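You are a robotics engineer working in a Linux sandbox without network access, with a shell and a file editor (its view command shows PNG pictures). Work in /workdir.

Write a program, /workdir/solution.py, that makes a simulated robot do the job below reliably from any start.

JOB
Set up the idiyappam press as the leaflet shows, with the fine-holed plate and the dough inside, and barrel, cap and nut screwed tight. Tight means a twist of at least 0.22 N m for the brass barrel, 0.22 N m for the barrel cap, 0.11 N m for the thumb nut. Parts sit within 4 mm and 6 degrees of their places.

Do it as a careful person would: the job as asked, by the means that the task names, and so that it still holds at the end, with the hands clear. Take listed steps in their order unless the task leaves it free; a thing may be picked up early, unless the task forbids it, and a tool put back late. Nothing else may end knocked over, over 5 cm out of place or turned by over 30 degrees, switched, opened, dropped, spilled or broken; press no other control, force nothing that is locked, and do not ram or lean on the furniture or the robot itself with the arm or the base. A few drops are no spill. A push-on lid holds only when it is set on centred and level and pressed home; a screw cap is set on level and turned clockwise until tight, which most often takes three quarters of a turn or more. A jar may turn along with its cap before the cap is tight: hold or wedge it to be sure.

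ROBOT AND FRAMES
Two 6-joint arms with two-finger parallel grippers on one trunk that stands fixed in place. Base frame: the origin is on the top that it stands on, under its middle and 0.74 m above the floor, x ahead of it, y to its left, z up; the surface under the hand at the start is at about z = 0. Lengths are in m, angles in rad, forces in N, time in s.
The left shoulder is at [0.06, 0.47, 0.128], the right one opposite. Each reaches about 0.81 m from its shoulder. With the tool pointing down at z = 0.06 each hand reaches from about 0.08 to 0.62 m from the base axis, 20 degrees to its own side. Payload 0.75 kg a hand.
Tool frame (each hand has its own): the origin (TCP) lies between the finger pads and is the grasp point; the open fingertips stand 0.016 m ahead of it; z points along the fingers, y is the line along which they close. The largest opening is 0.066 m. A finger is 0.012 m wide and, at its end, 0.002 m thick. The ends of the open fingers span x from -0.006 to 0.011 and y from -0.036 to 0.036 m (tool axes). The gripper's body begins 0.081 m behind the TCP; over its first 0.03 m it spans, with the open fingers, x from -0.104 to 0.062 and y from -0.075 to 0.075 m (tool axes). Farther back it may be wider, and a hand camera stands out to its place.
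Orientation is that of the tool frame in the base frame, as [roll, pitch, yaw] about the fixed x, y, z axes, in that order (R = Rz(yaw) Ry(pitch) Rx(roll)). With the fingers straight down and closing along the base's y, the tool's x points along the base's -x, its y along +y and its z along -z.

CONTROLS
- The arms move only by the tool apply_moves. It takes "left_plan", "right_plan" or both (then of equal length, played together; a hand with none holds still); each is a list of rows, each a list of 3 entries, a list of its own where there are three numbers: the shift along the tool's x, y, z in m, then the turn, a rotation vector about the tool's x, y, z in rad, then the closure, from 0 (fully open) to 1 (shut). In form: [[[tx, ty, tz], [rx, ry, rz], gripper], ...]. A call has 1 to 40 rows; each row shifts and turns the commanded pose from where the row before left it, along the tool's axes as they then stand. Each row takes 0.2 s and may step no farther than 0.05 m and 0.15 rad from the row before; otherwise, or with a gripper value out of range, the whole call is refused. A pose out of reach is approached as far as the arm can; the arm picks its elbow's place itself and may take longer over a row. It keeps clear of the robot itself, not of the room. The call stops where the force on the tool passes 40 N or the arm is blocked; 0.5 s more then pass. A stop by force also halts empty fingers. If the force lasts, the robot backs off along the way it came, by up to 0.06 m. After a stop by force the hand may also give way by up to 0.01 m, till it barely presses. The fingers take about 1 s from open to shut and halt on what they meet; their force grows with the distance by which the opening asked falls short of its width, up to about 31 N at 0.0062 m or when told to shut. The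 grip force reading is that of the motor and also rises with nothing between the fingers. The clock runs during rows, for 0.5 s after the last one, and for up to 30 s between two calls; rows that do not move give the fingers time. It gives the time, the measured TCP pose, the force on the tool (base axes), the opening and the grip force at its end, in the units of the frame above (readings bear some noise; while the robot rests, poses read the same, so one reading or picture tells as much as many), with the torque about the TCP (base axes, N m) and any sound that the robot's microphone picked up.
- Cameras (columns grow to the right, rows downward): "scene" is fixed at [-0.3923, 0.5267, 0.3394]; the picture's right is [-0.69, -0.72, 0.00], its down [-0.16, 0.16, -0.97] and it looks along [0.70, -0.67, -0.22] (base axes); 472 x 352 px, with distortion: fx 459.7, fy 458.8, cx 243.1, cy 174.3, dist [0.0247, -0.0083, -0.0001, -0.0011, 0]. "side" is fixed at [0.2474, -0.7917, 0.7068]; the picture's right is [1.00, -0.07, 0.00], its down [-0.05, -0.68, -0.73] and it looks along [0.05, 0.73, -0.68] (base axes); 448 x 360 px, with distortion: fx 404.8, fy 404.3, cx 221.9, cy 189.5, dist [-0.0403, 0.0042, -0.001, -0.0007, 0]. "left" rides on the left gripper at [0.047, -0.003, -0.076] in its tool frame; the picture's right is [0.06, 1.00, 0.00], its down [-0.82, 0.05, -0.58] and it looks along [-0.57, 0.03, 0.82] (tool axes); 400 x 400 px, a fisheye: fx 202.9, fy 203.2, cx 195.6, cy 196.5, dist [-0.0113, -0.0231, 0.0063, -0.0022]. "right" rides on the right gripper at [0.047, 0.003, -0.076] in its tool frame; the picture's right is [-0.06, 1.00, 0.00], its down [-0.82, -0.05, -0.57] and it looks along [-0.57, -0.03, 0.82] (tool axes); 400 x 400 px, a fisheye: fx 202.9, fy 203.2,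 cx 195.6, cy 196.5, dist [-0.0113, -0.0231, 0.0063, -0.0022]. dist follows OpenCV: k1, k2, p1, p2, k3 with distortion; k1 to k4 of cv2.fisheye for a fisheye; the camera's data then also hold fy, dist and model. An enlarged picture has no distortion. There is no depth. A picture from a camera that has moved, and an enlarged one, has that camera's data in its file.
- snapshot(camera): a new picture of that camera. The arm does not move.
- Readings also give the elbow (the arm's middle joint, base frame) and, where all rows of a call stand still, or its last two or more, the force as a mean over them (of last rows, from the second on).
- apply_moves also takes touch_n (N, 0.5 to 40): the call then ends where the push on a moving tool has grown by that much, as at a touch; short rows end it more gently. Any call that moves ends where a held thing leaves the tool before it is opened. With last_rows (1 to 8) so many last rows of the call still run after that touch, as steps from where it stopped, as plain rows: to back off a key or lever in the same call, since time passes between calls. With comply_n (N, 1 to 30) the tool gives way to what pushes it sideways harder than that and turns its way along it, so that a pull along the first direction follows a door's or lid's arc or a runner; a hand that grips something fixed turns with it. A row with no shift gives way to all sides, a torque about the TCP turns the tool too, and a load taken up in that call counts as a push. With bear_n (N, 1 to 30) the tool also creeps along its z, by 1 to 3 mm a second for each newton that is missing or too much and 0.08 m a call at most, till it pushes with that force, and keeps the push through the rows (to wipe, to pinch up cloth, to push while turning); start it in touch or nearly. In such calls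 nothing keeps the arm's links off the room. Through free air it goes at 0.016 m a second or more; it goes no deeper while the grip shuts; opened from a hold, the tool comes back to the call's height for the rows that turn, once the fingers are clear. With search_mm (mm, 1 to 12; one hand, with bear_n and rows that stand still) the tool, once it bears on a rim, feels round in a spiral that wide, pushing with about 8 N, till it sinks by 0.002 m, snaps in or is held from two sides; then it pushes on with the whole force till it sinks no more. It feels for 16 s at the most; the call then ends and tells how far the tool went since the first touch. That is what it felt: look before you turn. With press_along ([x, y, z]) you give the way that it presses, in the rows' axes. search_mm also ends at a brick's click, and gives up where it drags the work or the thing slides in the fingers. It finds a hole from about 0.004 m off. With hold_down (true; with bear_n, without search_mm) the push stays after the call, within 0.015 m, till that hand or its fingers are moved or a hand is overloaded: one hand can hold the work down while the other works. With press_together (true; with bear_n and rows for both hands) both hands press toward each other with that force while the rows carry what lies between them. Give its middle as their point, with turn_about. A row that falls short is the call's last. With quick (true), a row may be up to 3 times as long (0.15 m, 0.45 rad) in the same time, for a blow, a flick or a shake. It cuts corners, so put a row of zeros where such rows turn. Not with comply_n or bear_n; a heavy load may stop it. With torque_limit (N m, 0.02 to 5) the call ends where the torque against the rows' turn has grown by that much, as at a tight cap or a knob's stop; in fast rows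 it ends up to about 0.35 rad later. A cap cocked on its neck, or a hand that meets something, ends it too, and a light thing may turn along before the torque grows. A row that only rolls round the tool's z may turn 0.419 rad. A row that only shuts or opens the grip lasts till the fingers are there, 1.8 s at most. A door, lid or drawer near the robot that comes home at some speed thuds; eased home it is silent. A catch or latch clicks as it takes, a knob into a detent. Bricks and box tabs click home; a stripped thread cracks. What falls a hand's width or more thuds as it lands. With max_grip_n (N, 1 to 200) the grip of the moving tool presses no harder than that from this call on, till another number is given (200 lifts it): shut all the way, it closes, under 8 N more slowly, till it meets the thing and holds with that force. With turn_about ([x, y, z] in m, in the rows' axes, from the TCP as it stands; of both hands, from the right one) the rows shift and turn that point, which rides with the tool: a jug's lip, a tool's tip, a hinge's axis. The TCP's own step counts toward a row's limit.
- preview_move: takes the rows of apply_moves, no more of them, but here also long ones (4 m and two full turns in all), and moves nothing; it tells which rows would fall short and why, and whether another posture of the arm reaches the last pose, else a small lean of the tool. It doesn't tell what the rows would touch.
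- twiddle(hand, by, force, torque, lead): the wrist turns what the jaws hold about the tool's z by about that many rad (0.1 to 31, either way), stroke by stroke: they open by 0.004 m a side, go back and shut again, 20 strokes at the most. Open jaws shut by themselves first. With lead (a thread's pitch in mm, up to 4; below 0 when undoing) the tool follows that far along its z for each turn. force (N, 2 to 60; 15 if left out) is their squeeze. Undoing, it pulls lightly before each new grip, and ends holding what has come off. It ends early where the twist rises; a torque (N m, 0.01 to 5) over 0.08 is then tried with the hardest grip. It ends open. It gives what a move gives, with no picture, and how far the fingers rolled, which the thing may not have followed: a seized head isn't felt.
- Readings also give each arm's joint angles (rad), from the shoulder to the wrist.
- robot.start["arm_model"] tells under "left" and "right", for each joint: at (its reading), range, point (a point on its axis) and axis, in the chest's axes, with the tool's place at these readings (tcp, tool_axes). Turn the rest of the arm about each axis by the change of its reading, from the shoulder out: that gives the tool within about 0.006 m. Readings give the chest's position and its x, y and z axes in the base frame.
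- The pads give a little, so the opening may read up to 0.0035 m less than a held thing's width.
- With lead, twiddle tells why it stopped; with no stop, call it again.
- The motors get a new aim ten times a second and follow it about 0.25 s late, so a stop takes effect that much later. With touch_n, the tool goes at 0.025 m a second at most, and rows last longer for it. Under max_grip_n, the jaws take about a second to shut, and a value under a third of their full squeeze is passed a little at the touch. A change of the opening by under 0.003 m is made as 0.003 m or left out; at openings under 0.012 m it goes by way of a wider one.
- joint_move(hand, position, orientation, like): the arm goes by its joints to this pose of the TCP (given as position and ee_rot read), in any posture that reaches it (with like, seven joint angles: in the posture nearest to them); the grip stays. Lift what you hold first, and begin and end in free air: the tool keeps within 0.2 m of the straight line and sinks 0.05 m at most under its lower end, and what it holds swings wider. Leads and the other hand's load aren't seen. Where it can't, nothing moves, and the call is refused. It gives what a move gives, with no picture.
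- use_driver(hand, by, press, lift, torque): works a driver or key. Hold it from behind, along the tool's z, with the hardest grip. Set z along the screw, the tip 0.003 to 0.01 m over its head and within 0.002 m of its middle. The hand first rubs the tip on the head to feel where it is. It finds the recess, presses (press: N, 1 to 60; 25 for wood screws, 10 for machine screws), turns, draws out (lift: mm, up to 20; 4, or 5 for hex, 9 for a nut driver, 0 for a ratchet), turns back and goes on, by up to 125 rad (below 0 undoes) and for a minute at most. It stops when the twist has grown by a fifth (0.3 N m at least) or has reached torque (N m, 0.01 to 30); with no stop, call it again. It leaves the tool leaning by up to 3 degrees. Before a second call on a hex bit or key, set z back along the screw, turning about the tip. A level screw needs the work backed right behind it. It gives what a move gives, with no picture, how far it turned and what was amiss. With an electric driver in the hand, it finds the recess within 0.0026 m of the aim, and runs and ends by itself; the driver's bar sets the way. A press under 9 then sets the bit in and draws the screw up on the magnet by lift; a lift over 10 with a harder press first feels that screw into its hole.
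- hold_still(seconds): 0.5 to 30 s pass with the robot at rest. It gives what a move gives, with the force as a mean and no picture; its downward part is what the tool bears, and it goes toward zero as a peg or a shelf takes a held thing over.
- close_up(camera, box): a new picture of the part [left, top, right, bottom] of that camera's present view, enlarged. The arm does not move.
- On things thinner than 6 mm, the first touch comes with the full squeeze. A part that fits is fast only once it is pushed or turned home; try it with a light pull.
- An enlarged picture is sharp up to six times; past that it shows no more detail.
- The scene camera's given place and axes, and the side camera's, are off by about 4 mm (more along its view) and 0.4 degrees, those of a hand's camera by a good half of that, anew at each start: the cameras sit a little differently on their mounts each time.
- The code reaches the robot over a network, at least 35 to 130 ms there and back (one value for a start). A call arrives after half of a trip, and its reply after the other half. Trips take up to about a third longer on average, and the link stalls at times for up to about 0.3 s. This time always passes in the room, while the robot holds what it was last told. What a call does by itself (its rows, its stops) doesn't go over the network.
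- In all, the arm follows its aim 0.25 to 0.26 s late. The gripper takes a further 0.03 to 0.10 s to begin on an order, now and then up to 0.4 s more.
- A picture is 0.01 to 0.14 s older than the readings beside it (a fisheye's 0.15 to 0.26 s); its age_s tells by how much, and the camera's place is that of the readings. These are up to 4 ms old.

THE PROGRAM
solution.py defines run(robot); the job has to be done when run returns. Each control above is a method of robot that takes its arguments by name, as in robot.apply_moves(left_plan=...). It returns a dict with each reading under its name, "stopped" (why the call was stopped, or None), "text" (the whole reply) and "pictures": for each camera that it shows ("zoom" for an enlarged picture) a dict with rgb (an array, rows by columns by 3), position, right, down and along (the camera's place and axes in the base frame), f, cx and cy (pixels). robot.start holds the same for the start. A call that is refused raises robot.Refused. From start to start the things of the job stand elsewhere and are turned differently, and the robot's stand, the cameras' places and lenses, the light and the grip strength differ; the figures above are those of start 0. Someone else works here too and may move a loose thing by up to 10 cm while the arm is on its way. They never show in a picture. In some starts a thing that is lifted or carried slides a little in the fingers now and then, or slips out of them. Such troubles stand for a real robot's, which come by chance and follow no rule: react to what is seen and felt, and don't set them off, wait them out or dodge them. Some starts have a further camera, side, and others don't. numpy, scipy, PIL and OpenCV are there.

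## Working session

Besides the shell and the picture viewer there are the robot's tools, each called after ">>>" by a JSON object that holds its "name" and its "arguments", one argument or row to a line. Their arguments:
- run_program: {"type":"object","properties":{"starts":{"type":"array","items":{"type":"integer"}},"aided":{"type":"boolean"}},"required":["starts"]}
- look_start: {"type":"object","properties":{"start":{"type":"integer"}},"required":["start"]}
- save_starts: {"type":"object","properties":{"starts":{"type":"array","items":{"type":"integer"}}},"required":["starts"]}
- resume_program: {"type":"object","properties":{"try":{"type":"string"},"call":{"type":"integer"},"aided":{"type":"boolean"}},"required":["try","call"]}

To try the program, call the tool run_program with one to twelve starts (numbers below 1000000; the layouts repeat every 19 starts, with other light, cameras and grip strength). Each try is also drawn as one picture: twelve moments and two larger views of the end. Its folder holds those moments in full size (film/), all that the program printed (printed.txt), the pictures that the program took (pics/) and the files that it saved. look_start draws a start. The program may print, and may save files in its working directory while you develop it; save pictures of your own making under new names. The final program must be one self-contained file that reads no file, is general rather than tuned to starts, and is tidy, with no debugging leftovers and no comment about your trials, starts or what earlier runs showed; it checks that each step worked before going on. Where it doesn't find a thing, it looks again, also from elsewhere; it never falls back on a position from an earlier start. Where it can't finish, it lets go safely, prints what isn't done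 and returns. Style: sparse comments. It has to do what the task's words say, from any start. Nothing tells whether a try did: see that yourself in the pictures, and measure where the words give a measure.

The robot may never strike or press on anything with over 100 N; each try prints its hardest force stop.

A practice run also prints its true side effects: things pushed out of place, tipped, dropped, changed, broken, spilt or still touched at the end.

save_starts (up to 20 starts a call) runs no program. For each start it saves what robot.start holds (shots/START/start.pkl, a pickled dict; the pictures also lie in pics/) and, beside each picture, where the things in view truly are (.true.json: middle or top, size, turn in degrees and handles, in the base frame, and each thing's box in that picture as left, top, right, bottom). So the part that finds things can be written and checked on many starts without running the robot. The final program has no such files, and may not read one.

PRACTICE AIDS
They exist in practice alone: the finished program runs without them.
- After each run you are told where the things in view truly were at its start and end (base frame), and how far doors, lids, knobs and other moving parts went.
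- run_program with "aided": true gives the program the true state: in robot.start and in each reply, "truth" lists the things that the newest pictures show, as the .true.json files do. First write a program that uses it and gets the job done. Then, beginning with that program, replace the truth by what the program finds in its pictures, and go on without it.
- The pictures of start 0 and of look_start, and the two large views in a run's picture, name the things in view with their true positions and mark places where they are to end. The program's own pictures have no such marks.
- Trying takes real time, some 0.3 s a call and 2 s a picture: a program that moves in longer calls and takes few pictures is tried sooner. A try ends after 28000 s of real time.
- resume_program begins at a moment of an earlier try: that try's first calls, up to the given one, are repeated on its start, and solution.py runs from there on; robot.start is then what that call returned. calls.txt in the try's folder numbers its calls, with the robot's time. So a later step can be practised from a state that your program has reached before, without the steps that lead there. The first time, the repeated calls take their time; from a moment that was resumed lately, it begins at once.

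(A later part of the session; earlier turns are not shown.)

```bash
cd /workdir; wc -l src/*.py; cat src/j_job.py
```

```text
  122 src/a_math.py
  148 src/b_shapes.py
  119 src/c_things.py
  169 src/d_view.py
  205 src/e_arm.py
  122 src/f_room.py
  239 src/g_find.py
  222 src/h_cell.py
  123 src/i_plan.py
  527 src/j_job.py
 1996 total


# ---------------------------------------------------------------- handling

UPRIGHT = [0.008, 0.008, 0.002, 0.005, 0.005, 0.3]
AT_SEAT = [0.002, 0.002, 0.002, 0.01, 0.01, 0.2]
LEVEL = [0.002, 0.002, 0.0001, 0.001, 0.001, 0.2]
ASKEW = [0.003, 0.003, 0.004, 0.06, 0.06, 0.2]
SEEN = 0.55


class Handling(Cell):
    """Taking parts up and putting them down."""

    def top(self):
        return max(part.T[2, 3] + part.length for part in (self.kit.stand, *self.fitted))

    def headroom(self, T):
        """How far a part at T has to rise to be carried over the press; the arm may dip as it changes its way."""
        return self.top() + (0.026 if self.top() < 0.2 else 0.014) - T[2, 3]

    def is_over_press(self, T):
        return apart(T, self.kit.stand.T) < 0.04 and T[2, 3] > 0.04

    def look_at(self, arm, thing, spread=NEAR_BY, made_of=()):
        """Corrects the thing's pose from a close-up; tells whether it was seen."""
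        view = arm.close_up(apply(thing.T, thing.shape.points), 0.012)
        fit = best_fit([view], thing.shape, thing.T, spread, self.hiders(thing, *made_of))
        if fit.quality > SEEN:
            thing.T = fit.T if thing.period else matched(thing, fit.T, thing.T)
        return fit.quality > SEEN

    def see(self, arm, part):
        if not self.look_at(arm, part):
            raise Trouble(f"the {part.name} is not where it was")

    def look_in_hand(self, arm):
        part, shape = arm.load, arm.load.shape
        if part is self.kit.dough:
            part.T = part.T @ spin(heading(arm.tool[:3, 1] @ part.T[:3, :3]) - np.pi / 2)
            shape = Shape((DOUGH, np.diag([1, min((arm.width + MM) / part.width, 1), 1, 1])))
        view = arm.close_up(apply(part.T, shape.points), 0.008)
        fit = best_fit([view], shape, part.T, [0.003, 0.001, 0.003, 0.015, part.sway, 0.05], axes=view.tool[:3, :3])
        if fit.quality > SEEN:
            part.T, arm.in_hand = fit.T, inverse(view.tool) @ fit.T
        return fit.quality > SEEN

    def approach(self, arm, part, G, away, opening):
        """Brings the open hand to the grip G, looking at the part on the way."""
        arm.open_to(opening)
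        self.travel(arm, backed(part.T @ G, away))
        for distance in (0.4 * away, 0, 0):
            before = part.T
            self.see(arm, part)
            if part is not self.kit.handle:
                G = spin(heading(before[:3, 0] @ part.T[:3, :3])) @ G
            miss = norm(gap(part.T @ G, arm.tool)[:3])
            if distance or miss > 0.005:
                arm.slide(backed(part.T @ G, distance), rest=2)
            elif miss > 1.2 * MM:
                arm.settle(part.T @ G, 1.2 * MM)

    def close_on(self, arm, part):
        arm.shut(part.squeeze)
        if not part.fills(arm.width):
            raise Trouble(f"the {part.name} is not between the fingers")

    def pick(self, arm, part, G):
        on_press = self.is_over_press(part.T)
        self.park(arm.mate)
        self.approach(arm, part, G, part.away if on_press else APPROACH, part.opening)
        self.close_on(arm, part)
        arm.in_hand = inverse(arm.tool) @ part.T
        arm.in_hand[1, 3] -= apply(arm.in_hand, part.height * UP)[1]
        rested = not on_press and any(abs(lean(rest) - lean(part.T)) < 0.1 for rest in part.rests)
        arm.load, arm.taken_from = part, (part.T, inverse(arm.in_hand)) if rested else None
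        lift = max(self.headroom(part.T), 0.015) if on_press else LIFT
        arm.slide(shifted(arm.tool, lift * UP), rest=2)
        self.look_in_hand(arm)

    def let_go(self, arm, away=APPROACH):
        part, arm.load, arm.in_hand = arm.load, None, None
        arm.open_to(part.opening, rest=1)
        arm.slide(backed(arm.tool, away), rest=2)

    def put_down(self, arm, T, G):
        part = arm.load
        goal = T @ G @ arm.in_hand
        goal = pose(T[:3, 3], swing(goal[:3, 2], T[:3, 2]) @ goal[:3, :3])
        self.travel(arm, arm.holding(shifted(goal, LIFT * UP)))
        self.look_in_hand(arm)
        goal = matched(part, goal, part.T)
        arm.slide(arm.holding(shifted(goal, -MM * UP)), step=0.008, rest=2, free=False)
        self.let_go(arm)
        part.T = goal
        self.look_at(arm, part)

    def draw_out(self, part, rooms):
        """Slides a part that no hand can take to an opener place, with the shut fingers pressed just past its top."""
        ways = [] if self.is_over_press(part.T) else rakes(part, rooms)
        if not ways:
            raise Trouble(f"neither hand can take the {part.name}")
        arm, tool, shift = ways[0]
        self.park(arm.mate)
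        arm.open_to(0)
        self.travel(arm, shifted(tool, shift + LIFT * UP))
        self.see(arm, part)
        ways = rakes(part, [self.room(arm, part)])[:12]
        for veer, (_, tool, shift) in itertools.product((0, -0.4, 0.4, -0.8, 0.8), ways):
            past = -0.007 * rot_z(veer) @ unit(shift)
            corners = (shift, LIFT), (0.4 * shift, 0.01), (1.5 * past, 0.007), (1.5 * past, -0.006), (shift, -0.006)
            if arm.is_allowed([shifted(tool, d + z * UP) for d, z in corners]):
                break
        else:
            raise Trouble(f"no fingertip gets down to the {part.name}")
        self.travel(arm, shifted(tool, shift + LIFT * UP))
        arm.slide(shifted(tool, 0.4 * shift + 0.012 * UP), rest=2)
        tool = shifted(tool, past)
        for height in (0.007, 0.002, -0.004):
            before = part.centre()
            self.look_at(arm, part)
            tool = shifted(tool, part.centre() - before)
            arm.slide(shifted(tool, height * UP), step=0.004, rest=2, free=height > 0)
        arm.trace(line(shifted(tool, -0.004 * UP), shifted(tool, shift - 0.004 * UP), 0.005), rest=1, free=False)
        arm.slide(shifted(tool, shift + LIFT * UP), rest=2)
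        if not self.find([arm.close_up(part.centre() + np.outer([0, 1], shift), 2 * part.shape.radius)], part):
            raise Trouble(f"the {part.name} is not seen where it was drawn to")

    def set_aside(self, arm):
        """Puts the load back where it was, or on a free spot."""
        part, room = arm.load, self.room(arm)
        if self.is_over_press(part.T):
            arm.slide(shifted(arm.tool, max(self.headroom(part.T), 0) * UP), step=0.005)
        G = inverse(arm.in_hand)
        rest = min(part.rests, key=lambda rest: abs(lean(rest) - lean(part.T)))
        spots = [(T, G) for T in free_places(part, rest, room, around(8))]
        for place in [arm.taken_from] * bool(arm.taken_from) + spots:
            q = arm.reach(place[0] @ place[1])
            if arm.load and q is not None and room.gap(q, part.opening) > 2 * MM:
                with contextlib.suppress(Trouble):
                    return self.put_down(arm, *place)
            if arm.load and not part.fills(arm.width):
                return None
        raise Trouble(f"there is no place to put the {part.name} down")

    def free_hands(self):
        """Empties both hands without dropping anything and draws them back."""
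        for arm in self.arms:
            if arm.load and arm.load.fills(arm.width):
                self.set_aside(arm)
            arm.load = arm.in_hand = None
            if self.kit.stand.T is not None and self.room(arm).gap(arm.q, arm.width) < 0.012:
                arm.open_to(arm.width + 0.02, rest=1)
                for away in (0.025, 0.02, 0.02):
                    with contextlib.suppress(Trouble):
                        arm.slide(backed(arm.tool, away))
            arm.open_to(OPENING)


# ---------------------------------------------------------------- the job

STROKE = 5.2
SQUARE_TOP = 0.014  # above the handle's seat
FEELING = ((0.0065, 95, 15), (0.0015, 19, 9))  # the handle's height, and its turn forth and back in degrees
STEM_HOLD, HANDLE_HOLD = ((-0.003, 0, 0.042), (0, 0.08)), ((-0.064, 0, 0.008), (0, -0.15, -0.3))
LOOKS = np.array([(45, 28, 0), (25, 25, 35), (45, 55, 20), (-60, 0, 0), (10, 20, 50), (0, 60, 40), (20, 20, 0),
                  (0, 0, 0)]) * MM


class Job(Handling):
    def __init__(self, robot):
        super().__init__(robot)
        self.to_do, self.tight = list(self.kit.parts), []

    def upright_arm(self, T, slack):
        """The arm that works best pointing straight down over the stand at T, or None."""
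        costs = {}
        for arm in self.arms:
            R = rot_z(heading(T[:3, 3] - arm.shoulder)) @ DOWN
            qs = [arm.reach(pose(T[:3, 3] + z * UP, R), slack) for z in (0.12, 0.265)]
            if all(q is not None for q in qs):
                costs[arm] = strain(qs[1])
        return min(costs, key=costs.get, default=None)

    def turner(self):
        arm = self.upright_arm(self.kit.stand.T, 0.2)
        if arm is None:
            raise Trouble("no hand reaches over the press")
        return arm

    def place_stand(self):
        """Slides the stand, as little as will do, if no hand can screw the parts on where it is."""
        kit, stand = self.kit, self.kit.stand
        if self.upright_arm(stand.T, 0.2 if self.fitted else 0.8):
            return
        held = next((part for part in (kit.cap, kit.barrel) if part in self.fitted), stand)
        rooms = [self.room(arm, stand, *self.fitted, alone=True) for arm in self.arms]
        here = holds(held, held.T, [self.room(arm, held, alone=True) for arm in self.arms], slant=30 * DEG)
        options = []
        for shift in np.mgrid[-0.16:0.161:0.008, -0.16:0.161:0.008, 0:1].reshape(3, -1).T:
            if norm(shift) < 0.16 and self.upright_arm(shifted(stand.T, shift), 1.3):
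                space = min(rooms[0].load_gap(stand.shape, T) for T in line(stand.T, shifted(stand.T, shift), 0.02))
                options += [(20 * norm(shift) + 3 * np.exp(-space / 0.01) + cost, arm, G, shift)
                            for (arm, _), (cost, G) in here.items()
                            if space > 0.004 and arm.reach(shifted(held.T @ G, shift)) is not None]
        if not options:
            raise Trouble("there is no place for the stand within reach")
        _, arm, G, shift = min(options, key=lambda option: option[0])
        self.park(arm.mate)
        self.approach(arm, held, G, APPROACH, held.opening)
        self.close_on(arm, held)
        self.move_press(shifted(stand.T, arm.drag(shift)))
        arm.open_to(held.opening, rest=1)
        arm.slide(backed(arm.tool, APPROACH), rest=2)
        self.look_at_press(arm)
        if self.upright_arm(stand.T, 0.5) is None:
            raise Trouble("the stand is still out of reach")

    def seat(self, part):
        """The part's pose on the press. The handle goes on a quarter turn from there, across the hand at the stem."""
        kit, host = self.kit, part.host
        middle = np.r_[apply(host.T, host.length * UP)[:2], host.T[2, 3] + part.seat - host.seat]
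        if part is not kit.handle:
            return pose(middle)
        hold = side_hold(self.room(self.turner().mate, part, kit.plunger, kit.nut, alone=True), kit.cap, *STEM_HOLD)
        return pose(middle, rot_z(hold[0] if hold else 0))

    def fetch(self, part):
        """Gets the part into a hand, held so that it can be put on."""
        rooms = [self.room(arm, part, alone=True) for arm in self.arms]
        T = shifted(self.seat(part), (part.drop(part.grip(0, 0)) + 0.003) * UP)
        goals = holds(part, T, rooms, 0.3, part.away, self.headroom(T), part.slant)
        for _ in range(5):
            away = part.away if self.is_over_press(part.T) else APPROACH
            hop = next_hop(part, {key: cost for key, (cost, _) in goals.items()}, rooms, away)
            if hop is None:
                self.draw_out(part, rooms)
                continue
            arm, G, stop = hop
            self.pick(arm, part, G)
            if stop is None:
                return arm
            self.put_down(arm, *stop)
        raise Trouble(f"no good grip was found on the {part.name}")

    def look_at_press(self, arm, host=None):
        """Corrects the poses of the press and of the part on it that is to take the next one."""
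        stand = self.kit.stand
        firm = [part for part in self.tight if part is not self.kit.nut]
        press = self.kit.press(firm)
        press.T = pose(stand.T[:3, 3] * [1, 1, 0], rot_z(heading(stand.T[:, 0])))
        self.move_press(press.T)
        if not self.look_at(arm, press, UPRIGHT, [stand, *firm]):
            raise Trouble("the stand is not where it was")
        self.move_press(press.T)
        if host in self.fitted:
            host.T = stand.T @ pose(host.seat * UP, rot_z(heading(host.T[:3, 0] @ stand.T[:3, :3])))
            self.look_at(arm, host, AT_SEAT)

    def hover(self, arm, part):
        """The best turn of the part on its seat, and a tool pose beside the press from which to see both."""
        room, seat, options = self.room(arm), self.seat(part), []
        turns, sides = (around(2), (-2, 2)) if part is self.kit.handle else (around(24), (-1, 1))
        mouth = 0.025 * circle(1, 0.3) + np.r_[seat[:2, 3], self.top()]
        for (rank, (ahead, beside, back)), side in itertools.product(enumerate(LOOKS), sides):
            ways = []
            for turn in turns:
                tool = arm.holding(seat @ spin(turn))
                above = shifted(tool, self.headroom(seat) * UP)
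                look = shifted(backed(above, back), [-ahead, side * beside] @ unit(above[:3, :2].T * [1, 1, 0]))
                qs = [arm.reach(T, 0.2) for T in (tool, above, look)]
                if all(q is not None for q in qs) and np.ptp(qs, axis=0).max() < 1:
                    clear = min(room.hand_gap(T, arm.width) for T in (above, look))
                    cost = sum(map(strain, qs)) + 0.1 * abs(qs[0][5]) + 3 * np.exp(-clear / 0.006) + 0.5 * rank
                    ways.append((cost, (seat @ spin(turn))[:3, :3], look, qs[2]))
            for cost, R, look, q in sorted(ways, key=lambda way: way[0])[:1]:
                options.append((cost + 8 * max(0.7 - arm.sight(q, mouth), 0), R, look))
        if not options:
            raise Trouble(f"the {arm.side} hand cannot bring the {part.name} over the press")
        return min(options, key=lambda option: option[0])[1:]

    def lower(self, arm, T, press=0.0):
        """Lowers the load to T in short stages and feels round where it is held up; tells whether it got there."""
        part = arm.load
        drop = part.T[2, 3] - T[2, 3]
        for height in np.linspace(drop, -press, int(abs(drop + press) / 0.004) + 2)[1:]:
            goal, due = arm.holding(shifted(T, height * UP)), T[2, 3] + max(height, 0)
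            arm.slide(goal, step=0.002, rest=1, free=False)
            if part.T[2, 3] - due < 2.5 * MM:
                arm.learn(arm.angles(shifted(goal, 0.6 * (arm.tool[2, 3] - goal[2, 3]) * UP)) - arm.offsets, 0.6)
            else:
                arm.feel_round(goal)
                if part.T[2, 3] - due > 4 * MM:
                    return False
        return True

    def find_square(self, arm, T):
        """Turns the handle till it has dropped over the plunger's square, and back to the middle of its play."""
        way = np.copysign(1, arm.sign * arm.q[5])
        for height, forth, back in FEELING:
            turns = way * DEG * np.r_[np.arange(0, forth, 4), np.linspace(forth, forth - back, 4)]
            arm.trace([arm.holding(shifted(T, height * UP) @ spin(a)) for a in turns], free=False)
            T = T @ spin(turns[-1])
        return T

    def is_on_stem(self, arm):
        """Looks how high the nut is over the handle: the readings don't show a nut that stands on the stem's tip."""
        nut, handle = self.kit.nut, self.kit.handle
        self.look_in_hand(arm)
        view = arm.close_up(apply(handle.T, handle.shape.points), 0.012)
        fit = best_fit([view], handle.shape, handle.T, ASKEW, self.hiders(handle))
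        return apply(inverse(fit.T), nut.T[:3, 3])[2] - handle.length < nut.rise + 3 * MM

    def insert(self, arm, part, T):
        """Lowers the part to its seat T, or to the start of its thread; tells whether it got there."""
        if part is self.kit.handle:
            if not self.lower(arm, shifted(T, SQUARE_TOP * UP), 0.004):
                return False
            T = self.find_square(arm, T)
        T = shifted(T, part.drop(inverse(arm.in_hand)) * UP)
        if part is not self.kit.nut:
            return self.lower(arm, T, 0 if part.rim else 1.5 * MM)
        if self.lower(arm, T) and self.is_on_stem(arm):
            return True
        arm.feel_round(arm.holding(T))
        return self.is_on_stem(arm)

    def is_seated(self, arm, part, rise):
        """Looks whether the part sits level at its place, that far above its seat."""
        self.look_at_press(arm, part.host)
        place = pose(self.seat(part)[:3, 3] + rise * UP, rot_z(heading(part.T[:, 0])))
        for spread in (ASKEW, LEVEL):
            part.T = place
            if self.look_at(arm, part, spread) and norm(gap(part.T, place)[:3]) < 3.5 * MM and lean(part.T) < 5 * DEG:
                return True
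        return False

    def put_on(self, arm, part):
        for _ in range(4):
            R, look = self.hover(arm, part)
            self.travel(arm, look)
            self.look_in_hand(arm)
            self.look_at_press(arm, part.host)
            T = pose(self.seat(part)[:3, 3], R)
            above, mouth = shifted(T, self.headroom(T) * UP), shifted(T, (self.top() - T[2, 3]) * UP)
            arm.slide(arm.holding(above), step=0.01, rest=2)
            if not self.look_in_hand(arm):
                raise Trouble(f"the {part.name} is not seen between the fingers")
            if self.lower(arm, shifted(mouth, 3 * MM * UP)):
                arm.settle(arm.holding(shifted(mouth, 2 * MM * UP)), 0.6 * MM, 3)
                if self.insert(arm, part, T):
                    T = pose(T[:3, 3] + part.rise * UP, rot_z(heading(part.T[:, 0])))
                    self.let_go(arm, part.away)
                    part.T = T
                    if not self.is_seated(arm, part, part.rise):
                        raise Trouble(f"the {part.name} does not sit at its place")
                    return
            arm.slide(shifted(arm.tool, (above[2, 3] - part.T[2, 3]) * UP), step=0.004)
        raise Trouble(f"the {part.name} does not go down to its place")

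    def take_from_above(self, arm, part, wrist):
        """Sets the open fingers round a part on the press, with the wrist rolled that far."""
        if not self.is_over_press(arm.tool) or lean(arm.tool) < np.pi - 0.1:
            level = rot_z(heading(part.T[:3, 3] - arm.shoulder) - wrist)
            part.T = pose(part.T[:3, 3], level)
            self.approach(arm, part, part.grip(0, 0), part.away, part.opening)
        arm.roll(wrist - arm.sign * arm.q[5], 0.41)
        if not self.look_at(arm, part, AT_SEAT):
            raise Trouble(f"the {part.name} is not seen on the press")
        part.T = pose(part.T[:3, 3], rot_z(heading(-arm.tool[:, 0])))
        arm.settle(part.T @ part.grip(0, 0), 0.8 * MM)
        arm.relax()

    def stroke(self, arm, part, angle, limit):
        """Turns the part clockwise with one grip; gives how far, and whether the twist reached the limit."""
        self.take_from_above(arm, part, -np.sign(angle) * STROKE / 2)
        self.close_on(arm, part)
        start = arm.q[5]
        push = 0.008 if part is not self.kit.nut and angle > 0 else 0
        stopped = arm.roll(angle, 0.14, part.pitch, push, torque_limit=limit)
        tight, turned = stopped and "torque" in str(arm.reply["stopped"]), arm.sign * (arm.q[5] - start)
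        arm.relax()
        arm.open_to(part.opening)
        if stopped and not tight:
            raise Trouble(f"the {arm.side} hand was stopped while turning the {part.name}")
        return turned, tight

    def screw(self, arm, part, limit):
        """Turns the part down; tells whether the twist met the limit, and met it again at once with a new grip."""
        to_go, stops = (part.rise / part.pitch + 1.5) * 2 * np.pi, 0
        for _ in range(20):
            turned, tight = self.stroke(arm, part, STROKE, limit)
            room_left = part.T[2, 3] - part.host.T[2, 3] - (part.seat - part.host.seat)
            part.T = shifted(part.T, -np.clip(turned * part.pitch / (2 * np.pi), 0, max(room_left, 0)) * UP)
            to_go, stops = to_go - turned, tight + stops * (tight and turned < 0.7)
            if stops > 1 or to_go < 0:
                break
        arm.slide(backed(arm.tool, part.away), rest=2)
        return stops > 1

    def screw_against(self, arm, limit, held, guide, way, G):
        """Turns the nut while the other hand holds a part from the side, with the grip G in the guide's frame."""
        helper = arm.mate
        if not self.is_over_press(arm.tool):
            self.park(arm)
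        guide.T = matched(guide, guide.T, spin(way))
        self.approach(helper, guide, G, APPROACH, held.opening)
        helper.relax()
        self.close_on(helper, held)
        tight = self.screw(arm, self.kit.nut, limit)
        helper.open_to(held.opening, rest=1)
        helper.slide(backed(helper.tool, APPROACH))
        self.park(helper)
        return tight

    def screw_nut(self, arm):
        """The stem is held till the nut has clamped the handle in the middle of its play, and then the handle."""
        kit, torque = self.kit, self.kit.nut.torque
        hold = side_hold(self.room(arm.mate, kit.plunger, alone=True), kit.cap, *STEM_HOLD)
        if hold:
            self.screw_against(arm, 0.7 * torque, kit.plunger, kit.cap, *hold)
        hold = side_hold(self.room(arm.mate, kit.handle, alone=True), kit.handle, *HANDLE_HOLD)
        if not hold:
            raise Trouble("no hand can hold the handle")
        self.turn_handle(arm, hold[0], np.pi, 6 * DEG)
        return self.screw_against(arm, 1.7 * torque, kit.handle, kit.handle, *hold)

    def tighten(self, part):
        arm = self.turner()
        self.park(arm.mate)
        if not (self.screw_nut(arm) if part is self.kit.nut else self.screw(arm, part, 1.4 * part.torque)):
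            raise Trouble(f"the {part.name} does not get tight")
        if not self.is_seated(arm, part, 0):
            self.stroke(arm, part, -STROKE, 2 * part.torque)
            raise Trouble(f"the {part.name} has jammed on its thread")

    def look_round(self, arm, part, heights=(0,)):
        """Looks for the part at these heights over its seat, turned in any way; tells whether it was seen."""
        middle = self.kit.stand.T[:3, 3] + part.seat * UP
        turns = around(24)[:12] if part is self.kit.handle else [0]
        places = [pose(middle + height * UP, rot_z(turn)) for height in heights for turn in turns]
        view = arm.close_up(np.concatenate([apply(T, part.shape.points) for T in places]), 0.012)
        fit = max((Fit([view], part.shape, T, ASKEW, self.hiders(part), WIDE[1:]) for T in places), key=quality)
        if fit.quality > SEEN:
            part.T = fit.T
        return fit.quality > SEEN

    def turn_handle(self, arm, way, period, within):
        """Turns nut, handle and plunger as one, till the handle has that heading, give or take whole periods."""
        kit = self.kit
        if not self.is_over_press(arm.tool):
            self.park(arm.mate)
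            self.take_from_above(arm, kit.nut, 0)
            arm.slide(backed(arm.tool, kit.nut.away), rest=2)
        way -= heading(kit.stand.T[:, 0])
        for _ in range(5):
            if not self.look_round(arm, kit.handle):
                raise Trouble("the handle is not seen on the press")
            self.look_at_press(arm, kit.handle)
            off = wrap(heading(kit.handle.T[:, 0]) - heading(kit.stand.T[:, 0]) - way, period)
            if abs(off) < within:
                return
            self.take_from_above(arm, kit.nut, -off / 2)
            self.close_on(arm, kit.nut)
            arm.roll(off, 0.08)
            arm.open_to(kit.nut.opening, rest=1)
            arm.slide(backed(arm.tool, kit.nut.away), rest=2)
        raise Trouble("the handle does not turn as it should")

    def mount(self, part):
        if part not in self.fitted:
            self.place_stand()
            if part.T is None:
                raise Trouble(f"the {part.name} is not to be seen")
            self.put_on(self.fetch(part), part)
            self.fitted.append(part)
        if part.torque and part not in self.tight:
            self.tighten(part)
            self.tight.append(part)
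        if part is self.kit.nut:
            self.turn_handle(self.turner(), heading(self.kit.stand.T[:, 0]), np.pi / 3, 2 * DEG)  # as in the leaflet

    def find_on_press(self, part):
        """Looks for the part at its seat and above it; if it sits well, it counts as put on."""
        arm = self.face(part.centre(self.seat(part)))
        if self.look_round(arm, part, part.rise + np.array([0, 0.008, 0.016])):
            seen = part.T
            if self.is_seated(arm, part, part.rise):
                self.fitted.append(part)
            else:
                part.T = seen

    def recover(self, part):
        """Frees the hands and looks at everything again; a part that is not on the table may be on the press."""
        handle = self.kit.handle
        self.free_hands()
        at_press = part.T is not None and self.is_over_press(part.T)
        self.take_stock(part if self.calibrated else None)
        if handle in self.fitted:
            self.look_round(self.face(handle.centre()), handle)
        if part not in self.fitted and (at_press or part.T is None):
            self.find_on_press(part)

    def work(self):
        """Mounts the parts in their order. After a trouble it looks at everything again and goes on from there."""
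        troubles, tries = (Trouble, self.robot.Refused), 0
        while self.to_do and tries < 5:
            try:
                if tries or not self.calibrated:
                    self.recover(self.to_do[0])
                self.mount(self.to_do[0])
                self.to_do.pop(0)
                tries = 0
            except troubles as trouble:
                print(f"Trouble: {trouble}.")
                tries += 1
        with contextlib.suppress(*troubles):
            self.free_hands()
        for arm in self.arms:
            with contextlib.suppress(*troubles):
                self.park(arm)


def run(robot):
    job = Job(robot)
    job.work()
    print("Not done: " + ", ".join(part.name for part in job.to_do) + "." if job.to_do else "The press is set up.")
```

```bash
cd /workdir; cat src/e_arm.py src/c_things.py
```

```text
# ---------------------------------------------------------------- arms

UPPER_ARM, FOREARM, HAND, ELBOW_BEND = 0.3059, 0.300, 0.1997, 0.196
JOINT_LOW = np.array([-1.3, -1.75, 0.45, -2.98, 0.15, -2.98])
JOINT_HIGH = np.array([1.322, 1.17, 3.0, 2.98, 2.16, 2.98])
SLACK = np.array([0.025, 0.05, 0.2, 0.12, 0.12, 0.12])
DOWN = rot_y(np.pi)
SPIRAL = [radius * MM * rot_z(k * np.pi / 4)[0] for k, radius in enumerate([*np.linspace(0.8, 2.6, 22), 1.3, 0])]


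def camera_pose(picture):
    axes = np.array([picture["right"], picture["down"], picture["along"]]).T
    return pose(picture["position"], Rotation.from_matrix(axes).as_matrix())


class Arm:
    """One arm. Joint angles are as read; tool poses are true ones, by way of the calibration."""

    def __init__(self, robot, side):
        self.robot, self.side, self.sign = robot, side, 1 if side == "right" else -1
        self.shoulder = np.array([0.06, -0.47 * self.sign, 0.128])
        self.offsets = np.zeros(6)
        self.aim, self.mate = None, None
        self.lead, self.trim = np.zeros(6), np.zeros(6)
        self.closure, self.load, self.in_hand, self.taken_from = 0.0, None, None, None
        self.read(robot.start)
        self.lens = robot.start["pictures"][side]
        self.mount, self.seen_mount = inverse(self.tool) @ camera_pose(self.lens), None

    def chain(self, q):
        """Elbow, wrist and tool pose at the joint angles q."""
        base = rot_z(self.sign * q[0])
        fore = base @ rot_y(q[1] + q[2])
        elbow = self.shoulder + UPPER_ARM * (base @ rot_y(q[1] + ELBOW_BEND))[:, 2]
        wrist = elbow + FOREARM * fore[:, 2]
        R = fore @ rot_z(self.sign * q[3]) @ rot_y(q[4]) @ rot_z(self.sign * q[5])
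        return elbow, wrist, pose(wrist + HAND * R[:, 2], R)

    def angles(self, T):
        w = T[:3, 3] - HAND * T[:3, 2] - self.shoulder
        c = np.clip((w @ w - UPPER_ARM ** 2 - FOREARM ** 2) / (2 * UPPER_ARM * FOREARM), -1, 1)
        bend = np.arccos(c)
        rise = np.arctan2(np.hypot(w[0], w[1]), w[2]) - np.arctan2(FOREARM * np.sin(bend), UPPER_ARM + FOREARM * c)
        M = (rot_z(heading(w)) @ rot_y(rise + bend)).T @ T[:3, :3]
        return np.array([self.sign * heading(w), rise - ELBOW_BEND, bend + ELBOW_BEND,
                         self.sign * heading(M[:, 2]), lean(M), self.sign * np.arctan2(M[2, 1], -M[2, 0])])

    def tool_at(self, q):
        return self.chain(q + self.offsets)[2]

    def reach(self, T, slack=1.0):
        """The joint angles for the tool pose T, or None."""
        q = self.angles(T) - self.offsets
        return q if ((q > JOINT_LOW + slack * SLACK) & (q < JOINT_HIGH - slack * SLACK)).all() else None

    def read(self, reply):
        self.reply = reply
        R = Rotation.from_euler("xyz", reply[self.side + "_ee_rot"]).as_matrix()
        self.q = self.angles(pose(reply[self.side + "_position"], R))
        self.tool = self.tool_at(self.q)
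        self.width = reply[self.side + "_gripper_width"]
        if self.load:
            self.load.T = self.tool @ self.in_hand

    def holding(self, T):
        """The tool pose that has the load at T."""
        return T @ inverse(self.in_hand)

    def pull(self, q):
        """How far the command has to lie beyond q to make up for sag and friction."""
        fore = FOREARM * np.sin(q[1] + q[2])
        span = fore + UPPER_ARM * np.sin(q[1] + ELBOW_BEND)
        sag = np.array([0, -38 * span, -27 * fore, 0, 0, 0])
        friction = np.array([2.5, 3 + 22 * abs(span), 5.2, 2.5, 2.8, 2])
        return (sag + friction * self.lead) * 1e-3 + self.trim

    def take_aim(self):
        """Puts the commanded pose, unknown after a stop, where the arm stands."""
        self.lead = np.zeros(6)
        q = self.q + self.pull(self.q)
        aim = self.chain(q)[2]
        self.read(self.robot.joint_move(
            hand=self.side, position=aim[:3, 3].tolist(), like=np.insert(q, 2, 0).tolist(),
            orientation=Rotation.from_matrix(aim[:3, :3]).as_euler("xyz").tolist()))
        self.aim = aim

    def plan(self, steps):
        return {self.side + "_plan": [[S[:3, 3].tolist(), rot_log(S[:3, :3]).tolist(), self.closure] for S in steps]}

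    def is_allowed(self, poses):
        """Whether the robot, which keeps clear of itself by its own measure, would take the tool through the poses."""
        path = [self.reach(T, 0) for T in poses]
        if any(q is None for q in path):
            return False
        aims = [self.aim] + [self.chain(q + self.pull(q))[2] for q in path]
        reply = self.robot.preview_move(**self.plan(inverse(A) @ B for A, B in zip(aims, aims[1:])))
        return "fall short" not in reply["text"]

    def play(self, steps, **options):
        """Plays steps in the tool's frame; tells whether the call was stopped."""
        aim, self.aim = self.aim, None
        for i in range(0, len(steps), 40):
            self.read(self.robot.apply_moves(**self.plan(steps[i:i + 40]), **options))
            if self.reply["stopped"] or "out of reach" in self.reply["text"]:
                self.mate.aim = None
                return True
        if aim is not None:
            self.aim = functools.reduce(np.matmul, steps, aim)
        return False

    def follow(self, path, rest=0, free=True):
        """Goes through the postures; in free air, what it misses the last one by is learnt."""
        if self.aim is None:
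            self.take_aim()
        aims, last = [self.aim], self.q
        for q in path:
            self.lead = np.clip(self.lead + (q - last) / 0.002, -1, 1)
            last = q
            aims += line(aims[-1], self.chain(q + self.pull(q))[2], 0.048)
        stopped = self.play([inverse(A) @ B for A, B in zip(aims, aims[1:])] + [np.eye(4)] * rest)
        if stopped or np.abs(last - self.q)[:3].max() > 0.08:
            self.aim = None
            raise Trouble(f"the {self.side} arm was stopped on its way")
        if self.load and not self.load.fills(self.width):
            raise Trouble(f"the {self.load.name} has slipped out of the fingers")
        if free:
            self.learn(last, 0.3)

    def learn(self, q, share):
        self.trim += share * np.clip(q - self.q, -0.02, 0.02)

    def relax(self):
        """Eases the command, so that the arm neither pushes nor creeps."""
        self.lead = np.zeros(6)
        self.follow([self.q], free=False)

    def roll(self, angle, step, pitch=0.0, push=0.0, **options):
        """Turns the tool clockwise about its own axis, along a thread; tells whether it was stopped."""
        n = int(abs(angle) / step) + 1
        turns = [pose(pitch * angle / (2 * np.pi * n) * UP, rot_z(angle / n))] * n
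        return self.play([pose(push * UP)] + turns, **options)

    def trace(self, poses, **options):
        path = [self.reach(T, 0) for T in poses]
        if any(q is None for q in path) or np.abs(np.diff([self.q] + path, axis=0)).max() > 0.6:
            raise Trouble(f"the {self.side} arm cannot go straight to its place")
        self.follow(path, **options)

    def slide(self, T, step=0.015, **options):
        self.trace(line(self.tool, T, step), **options)

    def settle(self, T, within, tries=6):
        """Moves to T and corrects till the tool is that near to it, sideways."""
        for _ in range(tries):
            self.slide(T)
            miss = gap(T, self.tool)
            if norm(miss[:3] * [1, 1, 0.5]) < within:
                break

    def feel_round(self, T):
        self.trace([shifted(T, shift) for shift in SPIRAL], rest=1, free=False)

    def drag(self, shift):
        """Slides what is gripped over the table, bearing a part of its weight; gives how far it went."""
        start = self.tool
        aim = shifted(start, 0.006 * UP)
        for _ in range(int(norm(shift) / 0.008) + 6):
            self.trace([aim], free=False)
            left = (shift - gap(self.tool, start)[:3]) * [1, 1, 0]
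            if norm(left) < 0.003:
                break
            aim = shifted(aim, left * min(0.8, 0.008 / norm(left)))
        self.relax()
        return gap(self.tool, start)[:3] * [1, 1, 0]

    def open_to(self, width, rest=0):
        self.closure = float(np.clip(1 - width / OPENING, 0, 1))
        self.play([np.eye(4)] * (1 + rest))

    def shut(self, force):
        self.closure = 1.0
        self.play([np.eye(4)] * 3, max_grip_n=force)

    def snapshot(self):
        return View(self.robot.snapshot(camera=self.side)["pictures"][self.side], self)

    def sight(self, q, P):
        """The share of the points that the camera sees from the posture q, past the fingers and the load."""
        view = View(self.lens, self)
        view.q = q
        view.place()
        clear = self.load.shape.hit(view.tool @ self.in_hand, P, view.eye - P) > 1
        return np.mean(clear & view.sample(view.free, view.project(P)))

    def close_up(self, points, border):
        """An enlarged picture of the points and a border round them."""
        whole = View(self.lens, self)
        uv = whole.project(points)
        border = border * whole.focal[0] / norm(points.mean(0) - whole.eye)
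        low = np.clip(uv.min(0) - border, 0, whole.size - 30)
        high = np.clip(uv.max(0) + border, low + 30, whole.size)
        reply = self.robot.close_up(camera=self.side, box=[int(v) for v in (*low, *high)])
        return View(reply["pictures"]["zoom"], self)


# ---------------------------------------------------------------- things

RING = Lathe([(62, 1), (80, 1), (80, 9, 0.5), (78, 11, 0.5), (62, 11)])
HEAD = Lathe([(19, 51), (36, 51), (36, 60), (27.5, 60, 0.2), (27.5, 71, 0.6), (26.5, 72, 0.6), (24.6, 72), (24.6, 68),
              (19, 68)])
LEGS = [rod(rot_z(a) @ upper, rot_z(a) @ lower, 4.9) for a in around(3) + np.pi / 2
        for upper, lower in (((37, 0, 53), (61, 0, 43.5)), ((68, 0, 32), (71, 0, 12)))]
PLATE = Lathe([(0, 0), (22, 0), (23, 1), (23, 7), (22, 8), (0, 8)])
BARREL = Lathe([(29, 0), (31.5, 0), (31.5, 19), (29.5, 21), (24.5, 21, 0.5), (24.5, 79), (23.5, 80, 0.6),
                (22, 80, 0.6), (21, 79), (21, 16.6), (29, 16.6)])
DOUGH = Lathe([(0, 0), (16.1, 0), (19.35, 3), (19.35, 42), (16.1, 45), (0, 45)])
DISC = Lathe([(0, 0), (19.4, 0), (20.35, 0.9), (20.35, 8.65), (6, 11.8), (0, 11.8)])
STEM = [Lathe([(0, 11.8), (6, 11.8, 0), (6, 78), (0, 78)]), Block((-3.48, -3.48, 78), (3.48, 3.48, 91.9)),
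        Lathe([(0, 91.9), (2.97, 91.9, 0), (2.97, 103.5, 0.5), (2, 105), (0, 105)])]
CAP = Lathe([(26, 0), (28.5, 0), (28.5, 15.5), (27, 17), (12, 17, 0.5), (12, 23), (11, 24), (6.6, 24), (6.6, 14),
             (26, 14)])
HANDLE = Block((-69.7, -11.9, 0.2), (69.7, 11.9, 15.8), hole=8.3)
NUT = Lathe([(0, 12), (3.2, 12, 0), (3.2, 1.2), (4.5, 0), (14.05, 0), (14.05, 12), (11, 16.1, 0.3), (0, 19)])
BOARD = Block((-117.5, -30, 0), (117.5, 30, 12))
SAUCER = Lathe([(0, 0), (30, 0, 0), (48, 9.5, 0.5), (47.5, 11), (30, 4.5, 0.3), (0, 4.5)])
SHEET = Block((-210, 0, 0), (210, 2, 326)), pose((0, -0.0965, 0), rot_x(-35.7 * DEG))
OPENING, FINGER_REACH = 0.066, 0.016
FINGER_END = np.array([(-2 * MM, 0, FINGER_REACH), (9 * MM, 0, FINGER_REACH)])
SAUCER_FLOOR, PEG_TOP, PEGS = 4.5 * MM, 22 * MM, (0, -0.08, 0.08)


class Thing:
    """A thing on the table; patch is the part of it that has its colour, period its symmetry about its axis."""

    def __init__(self, name, colour, patch, others=(), period=0.0, grain=9):
        self.name, self.colour, self.period = name, colour, period
        self.patch, self.shape = Shape(*patch, grain=grain), Shape(*patch, *others, grain=grain)
        self.rests = [np.eye(4)]
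        self.T = None

    def add_rests(self, *tilts):
        for tilt in tilts:
            T = pose(R=rot_y(tilt * DEG))
            middle = apply(T, self.shape.middle)
            self.rests.append(shifted(T, -np.r_[middle[:2], apply(T, self.shape.points)[:, 2].min()]))

    def centre(self, T=None):
        return apply(self.T if T is None else T, self.shape.middle)


class Part(Thing):
    """A thing that is handled; it ends `seat` above the table.

    It is gripped across `width` at `height` on its axis, with the fingertips down to `tips`, and put on with
    the hand leaning by `slant` degrees at the most; the hand is clear of it `away` farther back. An arm lifts it
    up to `reach` from its shoulder, and it may swing by about `sway` between the pads.
    A thread is given as the height at which it starts, its pitch and the twist that makes it tight.
    """

    def __init__(self, name, colour, patch, others=(), *, seat, width, height, tips, slant=0, away=60, squeeze=200,
                 give=5, rim=0, reach=0.75, sway=0.1, thread=(0, 0, 0), period=0.0, tilts=()):
        super().__init__(name, colour, patch, others, period)
        self.seat, self.width, self.height, self.tips = seat * MM, width * MM, height * MM, tips * MM
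        self.slant, self.away, self.squeeze, self.give, self.rim = slant * DEG, away * MM, squeeze, give * MM, rim * MM
        self.rise, self.pitch, self.torque = thread[0] * MM, thread[1] * MM, thread[2]
        self.opening = min(OPENING, self.width + 22 * MM)
        self.length = self.shape.points[:, 2].max()
        self.reach, self.sway, self.host = reach, sway, None
        self.add_rests(*tilts)

    def grip(self, turn, tilt):
        """The tool's pose in the part's frame."""
        height, depth = self.height, FINGER_REACH - (self.height - self.tips)
        if abs(tilt) > 40 * DEG:
            height, depth = min(height, 0.56 * self.length), min(depth + 2 * MM, 11 * MM)
        beside = 3 * MM if tilt or (self.slant and not self.torque) else 0
        return spin(turn) @ pose(height * UP, rot_y(np.pi + tilt)) @ pose((-beside, 0, -depth))

    def drop(self, G):
        """How far above its seat the part is let go: on its thread, or so that the fingers stay off a rim."""
        tips = apply(G, FINGER_END)[:, 2].min()
        return max(self.rim + 1.5 * MM - tips - self.seat, self.rise)

    def fills(self, width):
        return -self.give < width - self.width < 2.5 * MM


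class Kit:
    """Everything on the table. The parts are listed in the order in which they go on, each lined up on its host."""

    def __init__(self):
        self.stand = Part("stand", "brass", [HEAD, *LEGS], [RING], seat=0, width=55, height=67.5, tips=62.5,
                          period=2 * np.pi / 3)
        self.plate = Part("fine-holed plate", "brass", [PLATE], seat=68, width=46, height=6, tips=3.5, slant=15,
                          rim=72)
        self.barrel = Part("barrel", "brass", [BARREL], seat=60, width=49, height=65, tips=55, slant=75, reach=0.62,
                           thread=(8, 3.2, 0.22), tilts=(96.9, 180))
        self.dough = Part("dough", "white", [DOUGH], seat=76, width=38.7, height=36, tips=30, slant=30, squeeze=3,
                          give=12, rim=140, tilts=(90,))
        self.plunger = Part("plunger", "brass", [DISC], STEM, seat=121, width=12, height=66, tips=58, slant=30,
                            period=np.pi / 2, tilts=(100.5,))
        self.cap = Part("cap", "brass", [CAP], seat=128, width=57, height=11.5, tips=7, away=96,
                        thread=(8, 3.2, 0.22), tilts=(90, 180))
        self.handle = Part("handle", "wood", [HANDLE], seat=199, width=24, height=9, tips=4, away=35, period=np.pi)
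        self.nut = Part("nut", "brass", [NUT], seat=215, width=28.4, height=8, tips=4, slant=30, away=22,
                        sway=0.025, thread=(5.5, 1, 0.11), tilts=(90, 180))
        self.parts = [self.plate, self.barrel, self.dough, self.plunger, self.cap, self.handle, self.nut]
        for part, host in zip(self.parts, [self.stand] * 2 + [self.barrel] * 3 + [self.plunger, self.handle]):
            part.host = host
        self.leaflet = Thing("leaflet", "pale", [SHEET], grain=16)
        self.rest = Thing("plate rest", "warm", [BOARD], period=np.pi)
        self.saucer = Thing("saucer", "steel", [SAUCER])
        self.dish = Thing("dough on its saucer", "white", [rod((0, 0, 48), (0, 0, 49), 17)],
                          [SAUCER, (DOUGH, pose(SAUCER_FLOOR * UP))])
        self.spares = [Thing("spare plate", "brass", [PLATE]) for _ in range(2)]
        self.things = [self.stand, *self.parts, self.leaflet, self.rest, self.saucer, *self.spares]

    def press(self, parts):
        """The stand with these parts on it, as one thing."""
        brass = [(solid, pose(part.seat * UP) @ T) for part in (self.stand, *parts) if part.colour == "brass"
                 for solid, T in part.patch.solids]
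        return Thing("press", "brass", brass, [RING], self.stand.period)
```

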